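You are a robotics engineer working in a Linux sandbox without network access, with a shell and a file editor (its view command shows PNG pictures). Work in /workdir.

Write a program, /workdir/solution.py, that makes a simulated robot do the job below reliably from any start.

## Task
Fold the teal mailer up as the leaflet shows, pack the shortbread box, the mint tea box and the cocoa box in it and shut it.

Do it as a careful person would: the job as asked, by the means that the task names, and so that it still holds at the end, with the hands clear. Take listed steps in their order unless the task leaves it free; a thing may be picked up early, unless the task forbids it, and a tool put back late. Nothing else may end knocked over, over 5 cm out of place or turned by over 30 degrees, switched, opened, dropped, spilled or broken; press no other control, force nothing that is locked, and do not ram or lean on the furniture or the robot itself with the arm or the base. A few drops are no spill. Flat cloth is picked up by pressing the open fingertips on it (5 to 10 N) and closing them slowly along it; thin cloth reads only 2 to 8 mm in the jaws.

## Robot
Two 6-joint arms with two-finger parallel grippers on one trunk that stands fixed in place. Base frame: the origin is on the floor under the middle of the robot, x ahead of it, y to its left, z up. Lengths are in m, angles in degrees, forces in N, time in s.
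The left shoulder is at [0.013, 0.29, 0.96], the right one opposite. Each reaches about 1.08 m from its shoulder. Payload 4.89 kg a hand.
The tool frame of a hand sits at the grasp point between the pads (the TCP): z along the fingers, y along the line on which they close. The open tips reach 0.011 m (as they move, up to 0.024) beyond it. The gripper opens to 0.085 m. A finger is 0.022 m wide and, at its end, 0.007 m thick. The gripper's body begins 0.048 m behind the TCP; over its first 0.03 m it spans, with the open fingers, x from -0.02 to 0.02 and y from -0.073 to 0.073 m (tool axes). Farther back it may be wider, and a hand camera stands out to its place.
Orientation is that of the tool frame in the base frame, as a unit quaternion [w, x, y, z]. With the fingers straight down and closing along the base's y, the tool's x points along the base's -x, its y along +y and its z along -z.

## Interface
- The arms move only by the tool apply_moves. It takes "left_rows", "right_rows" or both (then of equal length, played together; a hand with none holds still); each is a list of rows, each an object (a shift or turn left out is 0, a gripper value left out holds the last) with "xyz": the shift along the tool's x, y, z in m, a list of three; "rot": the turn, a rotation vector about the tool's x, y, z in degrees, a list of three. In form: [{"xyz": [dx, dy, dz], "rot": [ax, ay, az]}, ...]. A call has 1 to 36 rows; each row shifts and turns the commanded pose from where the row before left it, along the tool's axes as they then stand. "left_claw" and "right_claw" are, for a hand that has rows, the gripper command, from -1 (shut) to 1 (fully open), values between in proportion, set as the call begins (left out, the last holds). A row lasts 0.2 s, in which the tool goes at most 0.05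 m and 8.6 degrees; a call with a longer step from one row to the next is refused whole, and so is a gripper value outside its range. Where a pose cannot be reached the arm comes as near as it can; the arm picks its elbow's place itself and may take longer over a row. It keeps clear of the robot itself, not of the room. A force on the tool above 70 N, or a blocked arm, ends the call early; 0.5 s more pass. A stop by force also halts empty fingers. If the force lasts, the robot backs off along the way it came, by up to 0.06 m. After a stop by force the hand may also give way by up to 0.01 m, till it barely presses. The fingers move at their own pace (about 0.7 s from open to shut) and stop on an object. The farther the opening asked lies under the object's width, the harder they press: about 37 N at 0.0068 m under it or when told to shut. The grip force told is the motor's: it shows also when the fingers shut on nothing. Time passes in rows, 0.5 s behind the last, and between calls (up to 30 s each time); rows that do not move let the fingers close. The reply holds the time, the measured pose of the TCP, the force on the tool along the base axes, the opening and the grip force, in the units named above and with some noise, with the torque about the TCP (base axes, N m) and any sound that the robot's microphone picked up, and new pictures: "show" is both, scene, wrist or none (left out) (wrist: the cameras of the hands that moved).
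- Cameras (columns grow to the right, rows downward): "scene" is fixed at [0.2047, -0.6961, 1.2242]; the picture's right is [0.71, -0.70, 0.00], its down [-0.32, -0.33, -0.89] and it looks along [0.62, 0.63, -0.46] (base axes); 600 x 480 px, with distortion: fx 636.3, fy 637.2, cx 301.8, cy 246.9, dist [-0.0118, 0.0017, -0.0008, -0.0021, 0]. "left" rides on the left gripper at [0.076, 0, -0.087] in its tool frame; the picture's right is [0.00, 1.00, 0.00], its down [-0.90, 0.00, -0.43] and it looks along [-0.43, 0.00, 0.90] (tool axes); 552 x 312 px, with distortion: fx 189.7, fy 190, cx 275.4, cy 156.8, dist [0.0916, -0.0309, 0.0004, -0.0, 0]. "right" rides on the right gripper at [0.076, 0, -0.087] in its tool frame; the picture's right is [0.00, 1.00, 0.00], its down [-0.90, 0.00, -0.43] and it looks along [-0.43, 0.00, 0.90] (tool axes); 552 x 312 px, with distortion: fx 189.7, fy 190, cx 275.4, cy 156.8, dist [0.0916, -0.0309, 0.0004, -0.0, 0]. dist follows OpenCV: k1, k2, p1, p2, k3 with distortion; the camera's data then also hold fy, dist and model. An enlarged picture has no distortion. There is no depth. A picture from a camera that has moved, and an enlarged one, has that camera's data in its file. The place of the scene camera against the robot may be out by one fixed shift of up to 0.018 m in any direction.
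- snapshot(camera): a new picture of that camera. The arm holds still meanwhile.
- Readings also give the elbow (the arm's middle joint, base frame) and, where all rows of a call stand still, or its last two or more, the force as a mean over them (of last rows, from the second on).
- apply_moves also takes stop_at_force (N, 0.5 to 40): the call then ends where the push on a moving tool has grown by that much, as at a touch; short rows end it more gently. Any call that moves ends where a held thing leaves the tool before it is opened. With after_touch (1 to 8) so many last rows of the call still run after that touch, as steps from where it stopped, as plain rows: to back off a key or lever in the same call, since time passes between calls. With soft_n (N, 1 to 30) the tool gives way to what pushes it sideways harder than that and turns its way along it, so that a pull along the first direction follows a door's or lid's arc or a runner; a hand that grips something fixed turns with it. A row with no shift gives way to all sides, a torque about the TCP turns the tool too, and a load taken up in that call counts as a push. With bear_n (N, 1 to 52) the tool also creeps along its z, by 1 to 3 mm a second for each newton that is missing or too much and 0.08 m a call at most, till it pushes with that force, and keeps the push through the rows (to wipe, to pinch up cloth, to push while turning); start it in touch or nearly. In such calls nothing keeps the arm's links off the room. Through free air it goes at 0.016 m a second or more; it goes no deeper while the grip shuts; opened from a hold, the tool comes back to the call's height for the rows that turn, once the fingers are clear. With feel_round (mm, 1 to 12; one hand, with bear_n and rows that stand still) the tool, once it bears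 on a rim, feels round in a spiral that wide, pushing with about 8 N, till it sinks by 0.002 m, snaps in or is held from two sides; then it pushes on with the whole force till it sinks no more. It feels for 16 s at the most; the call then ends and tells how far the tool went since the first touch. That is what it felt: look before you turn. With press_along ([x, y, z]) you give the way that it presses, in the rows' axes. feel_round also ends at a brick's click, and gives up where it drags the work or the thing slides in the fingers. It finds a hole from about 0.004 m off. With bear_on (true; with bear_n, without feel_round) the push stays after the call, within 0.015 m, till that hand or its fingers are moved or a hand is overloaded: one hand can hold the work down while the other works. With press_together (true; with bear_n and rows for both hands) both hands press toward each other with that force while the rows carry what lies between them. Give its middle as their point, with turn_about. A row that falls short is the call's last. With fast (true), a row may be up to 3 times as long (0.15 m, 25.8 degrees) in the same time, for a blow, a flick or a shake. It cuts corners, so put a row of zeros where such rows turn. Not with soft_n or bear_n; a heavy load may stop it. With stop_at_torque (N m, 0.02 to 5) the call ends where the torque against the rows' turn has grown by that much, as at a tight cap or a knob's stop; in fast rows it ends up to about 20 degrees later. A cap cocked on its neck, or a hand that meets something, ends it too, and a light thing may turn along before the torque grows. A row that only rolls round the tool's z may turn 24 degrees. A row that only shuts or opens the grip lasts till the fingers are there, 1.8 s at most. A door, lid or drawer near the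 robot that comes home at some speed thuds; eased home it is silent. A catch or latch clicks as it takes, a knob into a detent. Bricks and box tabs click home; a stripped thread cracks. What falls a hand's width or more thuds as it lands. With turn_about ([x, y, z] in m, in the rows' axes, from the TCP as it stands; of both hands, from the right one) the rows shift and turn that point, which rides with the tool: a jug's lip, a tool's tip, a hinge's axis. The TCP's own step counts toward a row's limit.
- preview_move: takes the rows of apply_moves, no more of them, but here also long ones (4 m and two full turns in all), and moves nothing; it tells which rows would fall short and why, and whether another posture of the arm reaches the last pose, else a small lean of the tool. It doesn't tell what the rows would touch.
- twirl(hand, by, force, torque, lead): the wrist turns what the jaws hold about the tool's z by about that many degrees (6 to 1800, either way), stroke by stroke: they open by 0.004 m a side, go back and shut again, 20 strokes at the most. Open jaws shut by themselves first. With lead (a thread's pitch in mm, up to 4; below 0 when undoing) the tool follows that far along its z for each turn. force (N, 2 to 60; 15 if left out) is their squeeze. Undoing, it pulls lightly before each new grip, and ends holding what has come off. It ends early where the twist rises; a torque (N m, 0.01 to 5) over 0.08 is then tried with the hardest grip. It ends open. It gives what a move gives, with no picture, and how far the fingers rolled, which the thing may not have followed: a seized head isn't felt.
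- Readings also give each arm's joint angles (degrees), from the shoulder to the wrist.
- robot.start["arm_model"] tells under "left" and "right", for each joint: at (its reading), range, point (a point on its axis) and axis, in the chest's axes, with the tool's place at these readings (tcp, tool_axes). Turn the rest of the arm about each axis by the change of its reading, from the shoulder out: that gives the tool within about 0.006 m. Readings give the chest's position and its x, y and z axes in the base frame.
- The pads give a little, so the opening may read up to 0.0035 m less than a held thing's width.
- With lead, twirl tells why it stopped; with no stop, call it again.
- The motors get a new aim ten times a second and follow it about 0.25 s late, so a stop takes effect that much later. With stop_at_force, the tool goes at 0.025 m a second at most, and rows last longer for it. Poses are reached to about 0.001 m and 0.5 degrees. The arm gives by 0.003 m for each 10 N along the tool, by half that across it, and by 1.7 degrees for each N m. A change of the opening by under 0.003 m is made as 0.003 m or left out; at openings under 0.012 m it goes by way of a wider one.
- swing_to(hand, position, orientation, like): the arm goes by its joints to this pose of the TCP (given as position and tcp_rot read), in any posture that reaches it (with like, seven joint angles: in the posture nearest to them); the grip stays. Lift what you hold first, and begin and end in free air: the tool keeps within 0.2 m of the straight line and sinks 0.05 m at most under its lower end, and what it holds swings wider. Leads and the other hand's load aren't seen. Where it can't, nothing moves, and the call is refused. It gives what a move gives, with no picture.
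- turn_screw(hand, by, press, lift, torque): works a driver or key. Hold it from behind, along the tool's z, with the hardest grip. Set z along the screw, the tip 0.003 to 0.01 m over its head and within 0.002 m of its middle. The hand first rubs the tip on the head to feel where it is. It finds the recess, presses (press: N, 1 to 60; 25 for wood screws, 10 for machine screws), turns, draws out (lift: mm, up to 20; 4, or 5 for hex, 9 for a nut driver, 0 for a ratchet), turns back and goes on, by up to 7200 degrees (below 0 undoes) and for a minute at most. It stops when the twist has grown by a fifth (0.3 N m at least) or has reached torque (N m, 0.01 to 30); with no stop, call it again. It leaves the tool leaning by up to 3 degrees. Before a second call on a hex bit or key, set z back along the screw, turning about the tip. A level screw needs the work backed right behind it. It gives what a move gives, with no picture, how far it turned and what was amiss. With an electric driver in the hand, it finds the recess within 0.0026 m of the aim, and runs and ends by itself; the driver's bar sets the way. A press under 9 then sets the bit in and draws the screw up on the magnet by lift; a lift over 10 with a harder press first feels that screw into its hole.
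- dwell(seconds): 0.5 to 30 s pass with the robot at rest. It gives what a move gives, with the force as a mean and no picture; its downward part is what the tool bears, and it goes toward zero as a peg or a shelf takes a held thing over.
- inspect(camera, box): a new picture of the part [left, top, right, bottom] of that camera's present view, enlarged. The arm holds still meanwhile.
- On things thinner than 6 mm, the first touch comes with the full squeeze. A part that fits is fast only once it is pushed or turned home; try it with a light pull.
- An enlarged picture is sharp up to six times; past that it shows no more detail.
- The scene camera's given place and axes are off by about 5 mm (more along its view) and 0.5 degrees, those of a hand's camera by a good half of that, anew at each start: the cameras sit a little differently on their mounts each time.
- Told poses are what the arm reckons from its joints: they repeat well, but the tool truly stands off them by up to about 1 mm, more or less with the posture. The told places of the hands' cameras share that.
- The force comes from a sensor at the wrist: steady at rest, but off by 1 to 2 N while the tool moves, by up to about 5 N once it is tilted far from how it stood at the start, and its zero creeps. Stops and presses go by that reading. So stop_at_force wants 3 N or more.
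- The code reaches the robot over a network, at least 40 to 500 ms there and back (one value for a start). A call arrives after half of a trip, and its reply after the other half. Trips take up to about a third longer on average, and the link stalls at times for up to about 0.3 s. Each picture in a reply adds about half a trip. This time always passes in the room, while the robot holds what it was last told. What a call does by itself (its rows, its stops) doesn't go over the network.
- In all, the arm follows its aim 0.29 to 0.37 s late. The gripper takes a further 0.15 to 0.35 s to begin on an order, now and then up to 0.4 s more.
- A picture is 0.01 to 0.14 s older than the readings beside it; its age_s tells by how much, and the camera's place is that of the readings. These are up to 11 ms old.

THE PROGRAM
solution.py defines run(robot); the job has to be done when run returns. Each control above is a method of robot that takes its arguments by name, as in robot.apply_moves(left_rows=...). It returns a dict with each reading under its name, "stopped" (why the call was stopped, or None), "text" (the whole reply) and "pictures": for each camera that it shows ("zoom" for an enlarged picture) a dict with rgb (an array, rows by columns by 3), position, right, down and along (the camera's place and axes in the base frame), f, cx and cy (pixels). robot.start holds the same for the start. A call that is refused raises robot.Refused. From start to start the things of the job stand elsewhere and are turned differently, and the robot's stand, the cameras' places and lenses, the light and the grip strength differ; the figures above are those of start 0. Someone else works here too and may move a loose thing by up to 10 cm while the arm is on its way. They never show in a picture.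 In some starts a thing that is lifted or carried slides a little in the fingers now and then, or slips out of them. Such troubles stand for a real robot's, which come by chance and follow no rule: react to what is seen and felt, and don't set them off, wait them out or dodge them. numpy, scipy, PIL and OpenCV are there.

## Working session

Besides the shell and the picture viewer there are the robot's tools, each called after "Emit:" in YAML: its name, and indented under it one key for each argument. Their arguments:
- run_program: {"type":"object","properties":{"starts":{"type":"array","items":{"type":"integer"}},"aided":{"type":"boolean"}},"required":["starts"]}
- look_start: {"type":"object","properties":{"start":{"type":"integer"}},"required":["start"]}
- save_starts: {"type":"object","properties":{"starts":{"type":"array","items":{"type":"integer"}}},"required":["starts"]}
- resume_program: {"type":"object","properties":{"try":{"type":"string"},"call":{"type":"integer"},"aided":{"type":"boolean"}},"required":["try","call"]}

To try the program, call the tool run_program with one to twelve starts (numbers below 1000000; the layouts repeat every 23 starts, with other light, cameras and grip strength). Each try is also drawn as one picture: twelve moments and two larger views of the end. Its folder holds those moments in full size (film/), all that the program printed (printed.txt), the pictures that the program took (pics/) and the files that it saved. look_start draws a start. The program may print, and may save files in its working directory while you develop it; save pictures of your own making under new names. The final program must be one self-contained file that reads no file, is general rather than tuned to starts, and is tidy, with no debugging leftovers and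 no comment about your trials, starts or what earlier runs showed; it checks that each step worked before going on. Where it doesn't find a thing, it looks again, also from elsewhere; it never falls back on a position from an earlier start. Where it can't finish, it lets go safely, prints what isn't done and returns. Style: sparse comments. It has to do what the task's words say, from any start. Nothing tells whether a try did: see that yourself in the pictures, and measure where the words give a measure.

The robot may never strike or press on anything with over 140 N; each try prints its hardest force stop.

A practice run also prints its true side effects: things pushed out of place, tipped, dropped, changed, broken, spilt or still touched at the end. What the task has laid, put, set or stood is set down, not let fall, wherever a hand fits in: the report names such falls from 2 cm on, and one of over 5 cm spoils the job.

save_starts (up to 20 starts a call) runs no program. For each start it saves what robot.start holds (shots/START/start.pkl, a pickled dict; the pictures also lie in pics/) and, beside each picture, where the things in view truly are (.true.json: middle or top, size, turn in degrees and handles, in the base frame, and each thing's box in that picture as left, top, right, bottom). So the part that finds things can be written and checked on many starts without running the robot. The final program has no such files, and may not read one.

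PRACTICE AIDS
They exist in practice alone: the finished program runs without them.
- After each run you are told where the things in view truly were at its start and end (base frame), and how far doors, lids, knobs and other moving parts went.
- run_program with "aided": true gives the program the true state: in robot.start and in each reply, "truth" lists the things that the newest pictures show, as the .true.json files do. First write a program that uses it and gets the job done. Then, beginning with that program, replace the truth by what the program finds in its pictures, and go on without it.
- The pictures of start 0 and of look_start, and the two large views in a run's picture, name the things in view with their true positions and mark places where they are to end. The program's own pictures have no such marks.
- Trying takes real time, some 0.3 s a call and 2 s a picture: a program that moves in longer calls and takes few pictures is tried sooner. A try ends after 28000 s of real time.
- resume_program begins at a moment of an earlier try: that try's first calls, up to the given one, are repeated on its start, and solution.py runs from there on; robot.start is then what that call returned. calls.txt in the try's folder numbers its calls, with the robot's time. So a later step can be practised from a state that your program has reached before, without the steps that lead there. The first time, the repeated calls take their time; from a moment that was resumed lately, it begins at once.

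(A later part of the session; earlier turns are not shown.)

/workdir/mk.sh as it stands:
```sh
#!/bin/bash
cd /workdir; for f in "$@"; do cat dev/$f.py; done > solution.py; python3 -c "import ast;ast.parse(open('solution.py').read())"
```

```bash
cd /workdir && sed -n 900,1402p solution.py
```

```text
                return

    def slide_blank(self):
        """Two shut grippers cage the blank by its edges and slide it, square, over the table's edge."""
        for _ in range(15):
            off = np.linalg.inv(self.eyes.station) @ self.eyes.mailer.frame
            if abs(off[0, 3]) < 12 and abs(off[1, 3]) + 3 * abs(yaw_of(off)) < 5:
                return
            self.clear_way()
            route = self.route()
            count, fingers = max(self.cages(route), key=lambda cage: cage[0])
            if count < 2:
                raise Failed('the flat mailer cannot be reached with both hands')
            route = route[:int(count)]
            self.arms.go({side: self.way(side, route[0] @ f(9, 80))[-2:] for side, f in fingers.items()}, dict.fromkeys(NAME, SHUT))
            self.arms.go({side: [route[0] @ f(9, 15)] for side, f in fingers.items()})
            self.arms.move({side: [route[0] @ f(9, -2.5)] for side, f in fingers.items()}, step=3, rest=1, stop_at_force=16)
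            self.stroke(route, fingers)
            self.arms.go({side: [self.eyes.mailer.frame @ f(5, z) for z in (4, 80)] for side, f in fingers.items()})
            self.eyes.locate()
        raise Failed("the flat mailer could not be brought to the table's edge")

    # ------------------------------------------------------------ packing

    def slide_out(self, side, width, by):
        """Takes the box again higher up, so that the knuckles clear the rim, and moves it toward the side wall."""
        self.arms.grip(side, width + 4)
        T = self.arms.aim[side].copy()
        T[2, 3] = TABLE_Z + CARD + HIGH_GRIP + tip_reach(width)
        self.arms.go({side: [T]}, step=5)
        self.arms.grip(side, width - SQUEEZE)
        out = shifted(T, *self.eyes.mailer.frame[:2, 0] * by)
        self.arms.move({side: [shifted(T, dz=2), shifted(out, dz=2)]}, step=4, stop_at_force=6)
        self.arms.go({side: [out]}, step=2)

    def pack(self, name):
        """One try at standing the box in its slot, coming in from the front to miss the wings."""
        self.put_aside(name, apply(self.eyes.mailer.frame, TRAY_AREA)[:, :2])
        held = self.pick(name, exact=True, **packing_grip(self.eyes.boxes[name]))
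        if held is None:
            return
        side, G, width = held
        box, frame, home = self.eyes.boxes[name], self.eyes.mailer.frame, self.arms.aim[side]
        slot, y = SLOTS[name]
        neighbours = self.eyes.mailer.local([other.frame[:3, 3] for other in self.eyes.boxes.values() if other is not box])
        x, front = (23 * np.sign(slot), -32) if slot else (neighbours[:, 0].mean(), -58)
        yaw = max((90, -90), key=lambda yaw: (turn(Z, yaw) @ G[:3, 0]) @ (-Y if slot else side * X))

        def at(x, y, z):
            return frame @ flat_pose(x, y, yaw, z) @ G

        door = [at(side * 150, front, OVER_RIM), at(x, front, OVER_RIM), at(x, y - 3, OVER_RIM)]
        if not self.carry(side, name, at(side * 190, -32, 0), door):
            return
        slip = slippage(box, home, self.gripped, self.eyes.glance(side))
        self.unseen.add(name)
        if slip is not None:
            G = G @ pose(-slip)
            if not self.arms.move({side: [at(x, y - 3, OVER_RIM), at(x, y, 45), at(x, y, CARD + 15)]}, step=4, stop_at_force=5):
                self.set_down(side, at(x, y, CARD))
                if slot:
                    self.slide_out(side, width, slot - x)
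                self.arms.grip(side, width + (3 if slot else 10))
                self.arms.go({side: [shifted(self.arms.aim[side], dz=25), at(x, y, 55), *door[::-1], frame @ mirrored(STANDBY, side)]}, step=20)
                box.values[:], box.level = (*apply(frame, (slot, y, 0))[:2], yaw_of(frame) + 90), CARD
                return
        self.arms.move({side: [*door[::-1], at(side * 200, -32, OVER_RIM)]}, step=20)
        if self.arms.holds(side) and not self.arms.move({side: [shifted(home, dz=60), shifted(home, dz=28)]}, step=20):
            self.set_down(side, home)
        self.release(side, width + 22, 85)

    def waiting(self):
        """The first box that is not seen in its slot, or None. Side by side, the boxes are told by their colours alone."""
        views, frame = self.eyes.locate(), self.eyes.mailer.frame
        boxes = {name: Box(name, self.eyes.boxes[name].size, *apply(frame, (*slot, 0))[:2], yaw_of(frame) + 90, CARD) for name, slot in SLOTS.items()}
        present = [name for name, box in boxes.items() if shown(box, views) > 0.22]
        if len(present) == len(SLOTS):
            return None
        views = present and self.eyes.peek()
        for name, box in boxes.items():
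            if name not in present or fit(box, views, reaches=(8, 5, 3, 2)) < 0.4:
                return name
            if abs(self.eyes.mailer.local(box.frame[:3, 3])[0] - SLOTS[name][0]) > 6 or abs(box.values[2] - yaw_of(frame) - 90) > 8:
                return name
            self.eyes.boxes[name] = box


# ---------------------------------------------------------------- folding

def arc(start, end, step=12):
    return np.linspace(start, end, int(np.ceil(abs(end - start) / step)) + 1)


class Folder:
    def __init__(self, arms, eyes):
        self.arms, self.eyes = arms, eyes

    def placed(self, side, path):
        return [self.eyes.mailer.frame @ mirrored(T, side) for T in path]

    def go(self, side, path, width=None, **options):
        self.arms.go({side: self.placed(side, path)}, None if width is None else {side: width}, **options)

    def both(self, right, left, widths=None, **options):
        self.arms.go({RIGHT: self.placed(RIGHT, right), LEFT: self.placed(LEFT, left)}, widths, **options)

    def hold(self, side, T, width, force=30, via=()):
        self.go(side, [*(via or [shifted(T, dz=70)]), shifted(T, dz=6)], width)
        self.go(side, [shifted(T, dz=-2)], step=4)
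        self.arms.bear(side, force)

    def back_wall(self, over=169):
        """Pressing the overhanging front down tips the lid up, so that a finger fits under it and swings the wall over."""
        def holder(y, z, tilt=60):
            return hand((0, y, z), tilt, 90, width=OPEN, corner=(11, 0))

        def lifter(angle, x=62.0, radius=190.0):
            heading, tilt = np.interp(angle, [20, 80], [178, 225]), np.interp(angle, [15, 110], [60, 45])
            return hand((x, WALL_Y + radius * cos(angle), 1.5 + radius * sin(angle)), tilt, heading, camera=heading + np.interp(angle, [40, 80], [90, 0]))

        self.both([shifted(lifter(4, 130), dz=70), lifter(4, 130)], [holder(-85, 70, 35), holder(-85, 8, 35)], {RIGHT: SHUT, LEFT: OPEN})
        self.go(LEFT, [holder(-85, -11, 35)], step=5)
        self.go(RIGHT, [lifter(4)], step=20)
        self.go(LEFT, [holder(-85, 14, 35), holder(-45, 22, 45), holder(-18, 22), holder(-18, 1)], step=10)
        self.arms.bear(LEFT, 35)
        self.go(RIGHT, [lifter(a) for a in arc(4, 30)], step=15)
        self.go(RIGHT, [lifter(a) for a in arc(30, 92)], step=15)
        self.go(RIGHT, [lifter(90, 10, 48)] + [lifter(a, 10, 48) for a in arc(90, over - 7)], step=10)
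        self.arms.dwell(4)
        away = shifted(lifter(90, 10, 48), dy=45, dz=10)
        self.go(RIGHT, [lifter(a, 10, 48) for a in arc(over - 7, 90)] + [away], step=15)
        self.both([shifted(away, dx=210, dy=15, dz=30), shifted(lifter(20, 240, 105), dy=-120, dz=120), STANDBY], [holder(-30, 40), holder(-40, 80, 30)])

    def front_wall(self, over=173):
        def pusher(angle):
            radius, corner = np.interp(angle, [135, 170], [46, 41]), np.interp(angle, [100, 135], [-11, 11])
            return hand((60, -WALL_Y - radius * cos(angle), 1.5 + radius * sin(angle)), 38, 98, corner=(corner, 0))

        self.hold(LEFT, hand((30, 10, CARD), 12, 90, width=OPEN, corner=(11, 0)), OPEN, 48)
        start = pusher(-28)
        self.go(RIGHT, [shifted(start, dy=-35, dz=110), shifted(start, dy=-35), start], SHUT)
        self.go(RIGHT, [pusher(a) for a in arc(-28, over - 4)], step=8)
        self.arms.dwell(4)
        self.go(RIGHT, [pusher(a) for a in arc(over - 4, 66)] + [shifted(pusher(66), dy=-30, dz=70), STANDBY], step=20)

    def ear(self, side, end, over=168):
        """Swings the front (end -1) or back (end +1) ear in, pushing low so that its wall stays up."""
        def pusher(angle):
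            along, behind = np.array([cos(angle), -end * sin(angle)]), np.array([sin(angle), end * cos(angle)])
            point = (EAR_X, end * (WALL_Y + 0.5)) + 40 * along + 11 * behind
            heading = 180 + end * np.interp(angle, [60, 150], [0, -15])
            return hand((*point, 11.5), 50, heading, camera=heading + 90)

        start = shifted(pusher(0), dx=-8, dy=end * 48, dz=3)
        self.go(side, [shifted(start, dx=70, dz=90), shifted(start, dx=70, dz=15), start], SHUT)
        self.go(side, [pusher(a) for a in arc(0, over)], step=8)
        self.arms.dwell(1.5)
        self.go(side, [pusher(a) for a in arc(over, 80)] + [shifted(pusher(80), dx=70, dz=80)], step=20)

    def straighten(self, side, end):
        """Folding the ears leans their wall outward; a push from outside, starting behind the lid, stands it up again."""
        def pusher(x, out):
            return hand((x, end * (WALL_Y + 12 + out), 30), 50, 180, camera=270)

        wide = 110 if end == BACK else 35
        self.go(side, [shifted(pusher(165, 35), dz=70), pusher(165, wide), pusher(65, wide)], SHUT)
        self.go(side, [pusher(65, 24)], step=14)
        self.go(side, [pusher(65, -1.5)], step=6, rest=3)
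        self.go(side, [pusher(65, (wide + 20) / 2), pusher(165, (wide + 20) / 2), shifted(pusher(165, 35), dz=70)])

    def lift(self, side, hinge, radius, top):
        """Lifts a side flap about the crease at X = hinge, where it overhangs the table."""
        def lifter(angle):
            return hand((hinge + radius * cos(angle) + 8 * sin(angle), -48, 1.5 + radius * sin(angle) - 8 * cos(angle)), 40, np.interp(angle, [70, 130], [110, 130]), corner=(-11, 0))

        start = shifted(lifter(0), dz=-14)
        self.go(side, [shifted(start, dy=-30, dz=110), shifted(start, dy=-30), shifted(start, dy=-12)], SHUT)
        self.go(side, [start] + [lifter(a) for a in arc(0, top)], step=5)
        self.arms.dwell(2)
        self.go(side, [lifter(a) for a in arc(top, 15)] + [shifted(lifter(15), dy=-28), shifted(lifter(15), dx=20, dy=-28, dz=100)], step=20)

    def crease_top(self, side):
        T = hand((-116, 0, CARD), 28, 180, camera=0, corner=(11, 0))
        self.hold(-side, T, SHUT, 45, via=[shifted(T, dx=-25, dz=90), shifted(T, dx=-25, dz=8)])
        self.lift(side, TOP_X, 24, 132)
        self.let_go(-side)

    def crease_wall(self, side):
        self.hold_floor(-side, 40)
        self.lift(side, SIDE_X, 45, 70)

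    def roll_side(self, side):
        """The outer finger stands the wall up, the inner one curls the flap over it, and the jaws press the tabs home."""
        def jaws(x, z, tilt, width=50.0):
            return hand((x, 0, z), tilt, 180, width=width, corner=(0, -width / 2))

        start = jaws(205, 14, 50)
        self.go(side, [shifted(start, dx=20, dz=110), start], 50)
        self.go(side, [jaws(165, 22, 50), jaws(130, 38, 50), jaws(95, 48, 50)], step=8)
        self.go(side, [jaws(95, 48, tilt) for tilt in arc(50, 0)], step=5)
        for width, z in ((46, 33), (35, 28), (35, 11), (24, 11)):
            self.go(side, [jaws(95, z, 0, width)], width, step=3)
        for width in (14, 10.5):
            self.go(side, [jaws(95, 11, 0, width)], width, step=3, rest=4)
        self.go(side, [jaws(95, 11, 0, 11)], SHUT, step=3, rest=4)
        if not 6 < self.arms.width(side) < 15:
            raise Failed(f'the {NAME[side]} wall did not roll over')
        self.go(side, [jaws(95, 12, 8, 12), jaws(95, -1, 8, 12)], step=2)
        self.go(side, [jaws(95, 2, 0, 11)], step=2)
        self.arms.bear(side, 20)

    def seat(self, side):
        self.hold(side, hand((89.7, -20, 62)), SHUT, 35)

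    def pull_forward(self, goal):
        """Both fingertips, against the foot of the front wall, draw the tray forward to the goal and square it."""
        def jaws(y, z=CARD + 3):
            return hand((0, y, z), 6, 270, width=OPEN, corner=(11, 0))

        self.go(RIGHT, [jaws(-38, 120), jaws(-38, 30)], OPEN)
        self.go(RIGHT, [jaws(-38), jaws(-54)], step=8)
        self.arms.go({RIGHT: between(self.arms.aim[RIGHT], goal @ jaws(-57.4), 4)}, rest=2)
        self.eyes.mailer.values[:3] = *goal[:2, 3], yaw_of(goal)
        self.go(RIGHT, [jaws(-42), jaws(-42, 120), STANDBY])

    def push_back(self, side, by=80):
        """Slides the finished tray wholly onto the table."""
        T = hand((0, -72, 22), 25, 90, width=OPEN, corner=(-11, 0))
        self.go(side, [shifted(T, dy=-15, dz=100), T], OPEN)
        self.go(side, [shifted(T, dy=by + 12)], step=6)
        self.go(side, [shifted(T, dy=by - 5), shifted(T, dx=60, dy=-10, dz=110), STANDBY])
        self.eyes.mailer.values[:2] = apply(self.eyes.mailer.frame, (0, by, 0))[:2]

    def hold_floor(self, side, force=30):
        self.hold(side, hand((25, 0, CARD), 25, 180, camera=0, width=20, corner=(11, 0)), 20, force)

    def back_off(self):
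        """Frees both hands from wherever they are, setting down any box first."""
        for side in NAME:
            if self.arms.holds(side) and self.arms.width(side) > 4:
                low = shifted(self.arms.aim[side], dz=TABLE_Z + 15 - self.arms.aim[side][2, 3])
                if self.arms.width(side) > 35 and self.arms.reaches(side, between(self.arms.aim[side], low)):
                    self.arms.move({side: [low]}, step=4, stop_at_force=5)
                self.arms.grip(side, min(self.arms.width(side) + 20, OPEN))
            for T in (withdrawn(self.arms.aim[side], 60), shifted(self.arms.aim[side], dz=60)):
                if self.arms.reaches(side, between(self.arms.aim[side], T) + [shifted(T, dz=50)]):
                    self.arms.move({side: [T, shifted(T, dz=50)]}, step=15)
                    break

    def let_go(self, side, width=None):
        if width:
            self.arms.grip(side, width)
        self.arms.go({side: [shifted(self.arms.aim[side], dz=90), *self.placed(side, [STANDBY])]})

    # ------------------------------------------------------------ lid

    def wing(self, side, lean, gap=15.0):
        """The front finger swings the wing round from behind; the jaws then press it against the lid."""
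        lid = pose((0, WALL_Y, LID_Z), turn(-X, lean))

        def jaws(x, y, width=48.0):
            return lid @ hand((x, y, 50), 68, 180, camera=180, width=width, corner=(0, FRONT * width / 2))

        def pusher(angle):
            return jaws(WING_X + 42 * cos(angle) + 3 * sin(angle), 9 * cos(angle) - 46 * sin(angle))

        start = shifted(pusher(0), dy=20, dz=-6)
        self.go(side, [shifted(start, dx=60, dy=-60, dz=80), shifted(start, dx=50, dz=10), start], 48)
        self.go(side, [pusher(a) for a in arc(0, 90)], step=8)
        self.go(side, [jaws(66, -40), jaws(50, -30)], step=8)
        if self.arms.width(side) < 51:  # wider: the wing is caught edge-on and must not be squeezed
            self.go(side, [jaws(48, 1.5 - gap, gap)], gap, step=4)
            self.arms.dwell(5)
        self.arms.grip(side, 68)
        self.go(side, [jaws(50, -57, 68)], step=8)
        self.go(side, [jaws(130, -57, 68), shifted(jaws(150, -57, 68), dy=-50, dz=50), STANDBY], step=25)

    def tuck_flap(self, side, lean, back=38, by=100):
        """The half-open jaws, as a fork, lean the lid back and twist the flap over."""
        def fork(lean, angle=0.0, twist=0.0, width=18.0, offset=7.0):
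            hinge = pose((0, WALL_Y, LID_Z), turn(-X, lean)) @ pose((0, 0, LID_LENGTH), turn(X, angle))
            edge = pose((0, 1.5 + offset, 52), turn(X, twist))
            return hinge @ edge @ hand((40, 0, -20), 45, 180, camera=180, width=width, corner=(0, -FRONT * width / 2))

        def pusher(lean):
            return hand((40, WALL_Y + 146 * sin(lean), LID_Z + 146 * cos(lean)), 45, 165, camera=165, width=60, corner=(0, FRONT * 30))

        start = fork(lean, width=60, offset=28)
        self.go(side, [withdrawn(start, 60), start], 60, step=25)
        self.go(side, [pusher(a) for a in arc(lean, back + 8)], step=10)
        self.arms.dwell(2)
        lean = 22
        self.go(side, [fork(lean, width=60, offset=20)], step=10)
        self.go(side, [fork(lean)], 18, rest=3)
        self.go(side, [fork(np.interp(a, [0, 80], [lean, back]), a, np.interp(a, [50, 100], [27, 12]), offset=0) for a in arc(0, by)], step=5)
        self.arms.dwell(1)
        self.go(side, [fork(np.interp(a, [55, by], [20, back]), a, offset=np.interp(a, [55, 80], [7, 0])) for a in arc(by, 55)], step=6)
        self.arms.grip(side, 45)
        self.go(side, [withdrawn(fork(20, 55), 60), STANDBY])

    def hold_tray(self, side):
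        self.hold(side, hand((30, -28, CARD), 15, 90, width=20, corner=(11, 0)), 20)

    def hold_rim(self, side, force=25):
        self.hold(side, hand((95.5, -15, 62), 20, 180, camera=0, width=20), 20, force)

    def shut(self, side, opening, x=15.0):
        """Swings the lid down until the wings are in, then steers the flap in with one finger on it and one on the lid."""
        def on_lid(opening, along):
            return np.array([x, WALL_Y - along * cos(opening) + 1.5 * sin(opening), LID_Z + along * sin(opening) + 1.5 * cos(opening)])

        def pusher(opening):
            return hand(on_lid(opening, 98), np.interp(opening, [65, 100], [0, 40]), 180, camera=0, width=width, corner=(0, -FRONT * (width / 2 + 7)))

        def straddle(opening, flap, reach=45.0):
            along = LID_LENGTH + 1.5 * np.tan(np.radians(flap / 2)) + reach * cos(flap) - np.sqrt(width ** 2 - (reach * sin(flap)) ** 2)
            return presser(opening, along, np.degrees(np.arcsin(reach * sin(flap) / width)) - opening)

        def presser(opening, along, tilt):
            return hand(on_lid(opening, along), tilt, 90, camera=0, width=width, corner=(0, FRONT * width / 2))

        width = 64.0
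        if opening > 68:
            start = shifted(pusher(opening), dy=18)
            self.go(side, [shifted(start, dx=150, dy=-90, dz=70), shifted(start, dx=110, dz=40), start], width)
            self.go(side, [pusher(a) for a in arc(opening, 42)], step=10, rest=2)
            self.go(side, [pusher(a) for a in arc(42, 68)] + [shifted(pusher(68), dy=10, dz=45)], step=15)
        self.go(side, [withdrawn(straddle(62, 56), 30)], width)
        self.go(side, [straddle(62, 56), straddle(52, 56), straddle(44, 60), straddle(37, 75), straddle(33, 90), straddle(32, 100), straddle(32, 110)], step=5)
        self.go(side, [straddle(28, 110), straddle(24, 109, 42), straddle(18, 106, 31)], step=3)
        self.go(side, [presser(13, 62, 3), presser(8, 64, -2), presser(0, 64, -8)], step=4)
        self.arms.dwell(3)
        self.go(side, [presser(20, 64, -8), shifted(presser(20, 64, -8), dz=40)], step=8)

    def press_lid(self, side):
        T = hand((15, -42, RIM_Z), camera=0)
        self.go(side, [shifted(T, dz=75), shifted(T, dz=45)], SHUT)
        self.arms.move({side: self.placed(side, [shifted(T, dz=-3)])}, step=5, rest=2, stop_at_force=14)
        self.arms.dwell(4)


# ---------------------------------------------------------------- the job

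class Job:
    def __init__(self, robot):
        self.arms = Arms(robot)
        self.eyes = Eyes(self.arms)
        self.folder, self.porter = Folder(self.arms, self.eyes), Porter(self.arms, self.eyes)

    def angle(self, crease):
        return self.eyes.mailer.angle(crease)

    def attempt(self, action, *args):
        try:
            action(*args)
        except Failed:
            self.folder.back_off()

    def square_up(self):
        """Keeps the front of the tray overhanging the table, so that the fingers can get under it."""
        for _ in range(4):
            ends = apply(np.linalg.inv(self.eyes.station) @ self.eyes.mailer.frame, [(-175, 0, 0), (175, 0, 0)])
            if ends[:, 1].max() < 7:
                return
            self.attempt(self.folder.pull_forward, self.eyes.station @ pose((ends[:, 0].mean(), min(ends[:, 1].mean() - 4, 0), 0)))
            self.eyes.locate()
        raise Failed("the mailer could not be kept at the table's edge")

    def make(self, what, action, goals, also=None, at_edge=False):
        """Repeats the action until the creases are seen at their goals, given as (angle, tolerance)."""
        for _ in range(3):
            if at_edge:
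                self.square_up()
            self.attempt(action)
            for crease, angle in {**(also or {}), **{crease: goal[0] for crease, goal in goals.items()}}.items():
                self.eyes.mailer.expect(crease, angle)
            self.eyes.locate(goals)
            if all(abs(self.angle(crease) - angle) <= tolerance for crease, (angle, tolerance) in goals.items()):
                return
        raise Failed(f'{what} did not stay folded')

    def walls(self):
        fold = self.folder

        def front():
            fold.front_wall()
            fold.let_go(LEFT)

        fold.both([STANDBY], [STANDBY])
        self.make('the back wall', fold.back_wall, {'back': (89, 12)}, {'lid': -10, **{('ear', side, BACK): -37 for side in NAME}})
        self.make('the front wall', front, {'front': (91, 12)}, {('ear', side, FRONT): -40 for side in NAME})

    def ears(self, side):
        fold = self.folder

        def action():
            fold.hold_floor(-side)
            for end in (FRONT, BACK):
                if self.angle(('ear', side, end)) < 78:
                    fold.ear(side, end)
            fold.go(side, [STANDBY])
            fold.let_go(-side)

        self.make(f'the {NAME[side]} ears', action, {('ear', side, end): (94, 16) for end in (FRONT, BACK)},
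                  {'front': self.angle('front') - 5, 'back': self.angle('back') - 9})

    def straighten(self):
        fold = self.folder

        def action():
            fold.hold_floor(RIGHT, 40)
            for end in (BACK, FRONT):
                fold.straighten(LEFT, end)
            fold.go(LEFT, [STANDBY])
            fold.let_go(RIGHT)

        self.make('the upright walls', action, {'back': (86, 6)}, {'front': 90, 'lid': -4})

    def side_wall(self, side):
        fold = self.folder

        def roll():
            if self.angle(('outer', side)) < 25:
                fold.crease_wall(side)
            else:
                fold.hold_floor(-side, 40)
            fold.roll_side(side)
            fold.let_go(side, 30)
            fold.seat(side)
            fold.let_go(side)
            fold.let_go(-side, 30)

        self.make(f'the top of the {NAME[side]} wall', lambda: fold.crease_top(side), {('top', side): (65, 20)}, at_edge=True)
        self.make(f'the {NAME[side]} wall', roll, {('outer', side): (90, 8), ('top', side): (95, 25)},
                  {('inner', side): 85, 'front': 89, 'back': 88, **{('ear', side, end): 90 for end in (FRONT, BACK)}}, at_edge=True)

    def lid_flaps(self):
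        fold = self.folder

        def held(side, step):
            fold.hold_tray(-side)
            step(side, self.eyes.mailer.lean())
            fold.let_go(-side)

        fold.push_back(RIGHT)
        self.eyes.locate()
        self.make('the tuck flap', lambda: held(RIGHT, fold.tuck_flap), {'flap': (47, 18)}, {'lid': -20})
        for side in NAME:
            self.make(f'the {NAME[side]} wing', lambda: held(side, fold.wing), {('wing', side): (96, 12)})

    def pack(self):
        name = next(iter(SLOTS))
        for _ in range(10):
            self.porter.pack(name)
            name = self.porter.waiting()
            if name is None:
                return
        raise Failed(f'the {name} box could not be packed')

    def shut(self):
        fold = self.folder

        def action():
            if opening > 22:
                fold.hold_rim(LEFT)
                fold.shut(RIGHT, opening)
                fold.let_go(LEFT)
            fold.press_lid(RIGHT)
            fold.let_go(RIGHT)

        for _ in range(4):
            opening = 90 + self.eyes.mailer.lean()
            self.attempt(action)
            self.eyes.mailer.expect('lid', 178 - self.angle('back'))
            self.eyes.mailer.expect('flap', 91)
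            self.eyes.measure_lid(self.eyes.locate(['lid', 'flap']))
            fold.both([STANDBY], [STANDBY])
            if 90 + self.eyes.mailer.lean() < 4 and abs(self.angle('flap') - 91) < 16:
                return
        raise Failed('the lid did not stay shut')

    def steps(self):
        return [('find the mailer and the boxes', self.eyes.survey),
                ("bring the flat mailer to the table's edge", self.porter.slide_blank),
                ('raise the back and front walls', self.walls),
                ('fold the ears in', lambda: [self.ears(side) for side in (RIGHT, LEFT)] + [self.straighten()]),
                ('roll the side walls over', lambda: [self.side_wall(side) for side in (LEFT, RIGHT)]),
                ('fold the flaps of the lid', self.lid_flaps),
                ('pack the three boxes', self.pack),
                ('shut the lid', self.shut)]


def run(robot):
    job = Job(robot)
    steps = job.steps()
    try:
        while steps:
            steps[0][1]()
            del steps[0]
        print('The mailer is folded, packed and shut.')
    except (Failed, robot.Refused) as problem:
        print(f'Stopped: {problem}. Not done:', '; '.join(what for what, _ in steps))
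        job.folder.back_off()
```

```bash
cd /workdir && ./mk.sh core shape see eyes port fold shut job dbg t7 && python3 tools/plan.py core shape see eyes port fold shut job dbg t7 2>&1 | tail -5; ./mk.sh core shape see eyes port fold shut job dbg t7; cat dev/t7.py; cat final.py; cat last.sh
```

```text
17 c m s cage30/54 cage26/26 s m c gap 55 y 502 robot 749 t 2.3
The mailer is folded, packed and shut.
18 c m s cage23/22 s m c gap 55 y 530 robot 726 t 2.3
The mailer is folded, packed and shut.
19 s m c cage14/13 s m c gap 55 y 502 robot 719 t 2.2

_run = run
def run(robot):
    truth(robot.start)
    try: _run(robot)
    finally:
        if 'STUB' not in globals(): save()
"""builds the clean solution.py from dev/"""
import re,ast
s=''.join(open(f'/workdir/dev/{f}.py').read() for f in 'core shape see eyes port fold shut job'.split())
s=s.replace("except Failed as problem:\n            self.eyes.note('PROBLEM', problem)","except Failed:")
s=''.join(l for l in s.splitlines(True) if not re.match(r'\s*(self\.(eyes\.)?note\(|box\.quality =|slippage\.match =)',l))
s=re.sub(r'\n{4,}','\n\n\n',s); s=re.sub(r'\n{3,}(    (# -|def ))',r'\n\n\1',s)
s=re.sub(r'\n{2,}(# -{10,} [a-z ]+)\n{2,}',r'\n\n\n\1\n\n',s)
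ast.parse(s); assert 'note' not in s; open('/workdir/solution.py','w').write(s); print(len(s.splitlines()),'lines')
#!/bin/bash
# usage: last.sh [tail lines] [grep pattern]
cd /workdir; n=$(ls runs | sort -V | tail -1 | cut -c1-3); date
for d in runs/${n}_*; do echo "== $d"; grep -v '^  *[\^~]\|frozen\|robot_link\|runpy' $d/printed.txt | tail -${1:-4} | cut -c1-300; cat $(find $d -name log.txt) | grep -E "${2:-.}" | cut -c1-330; done
```

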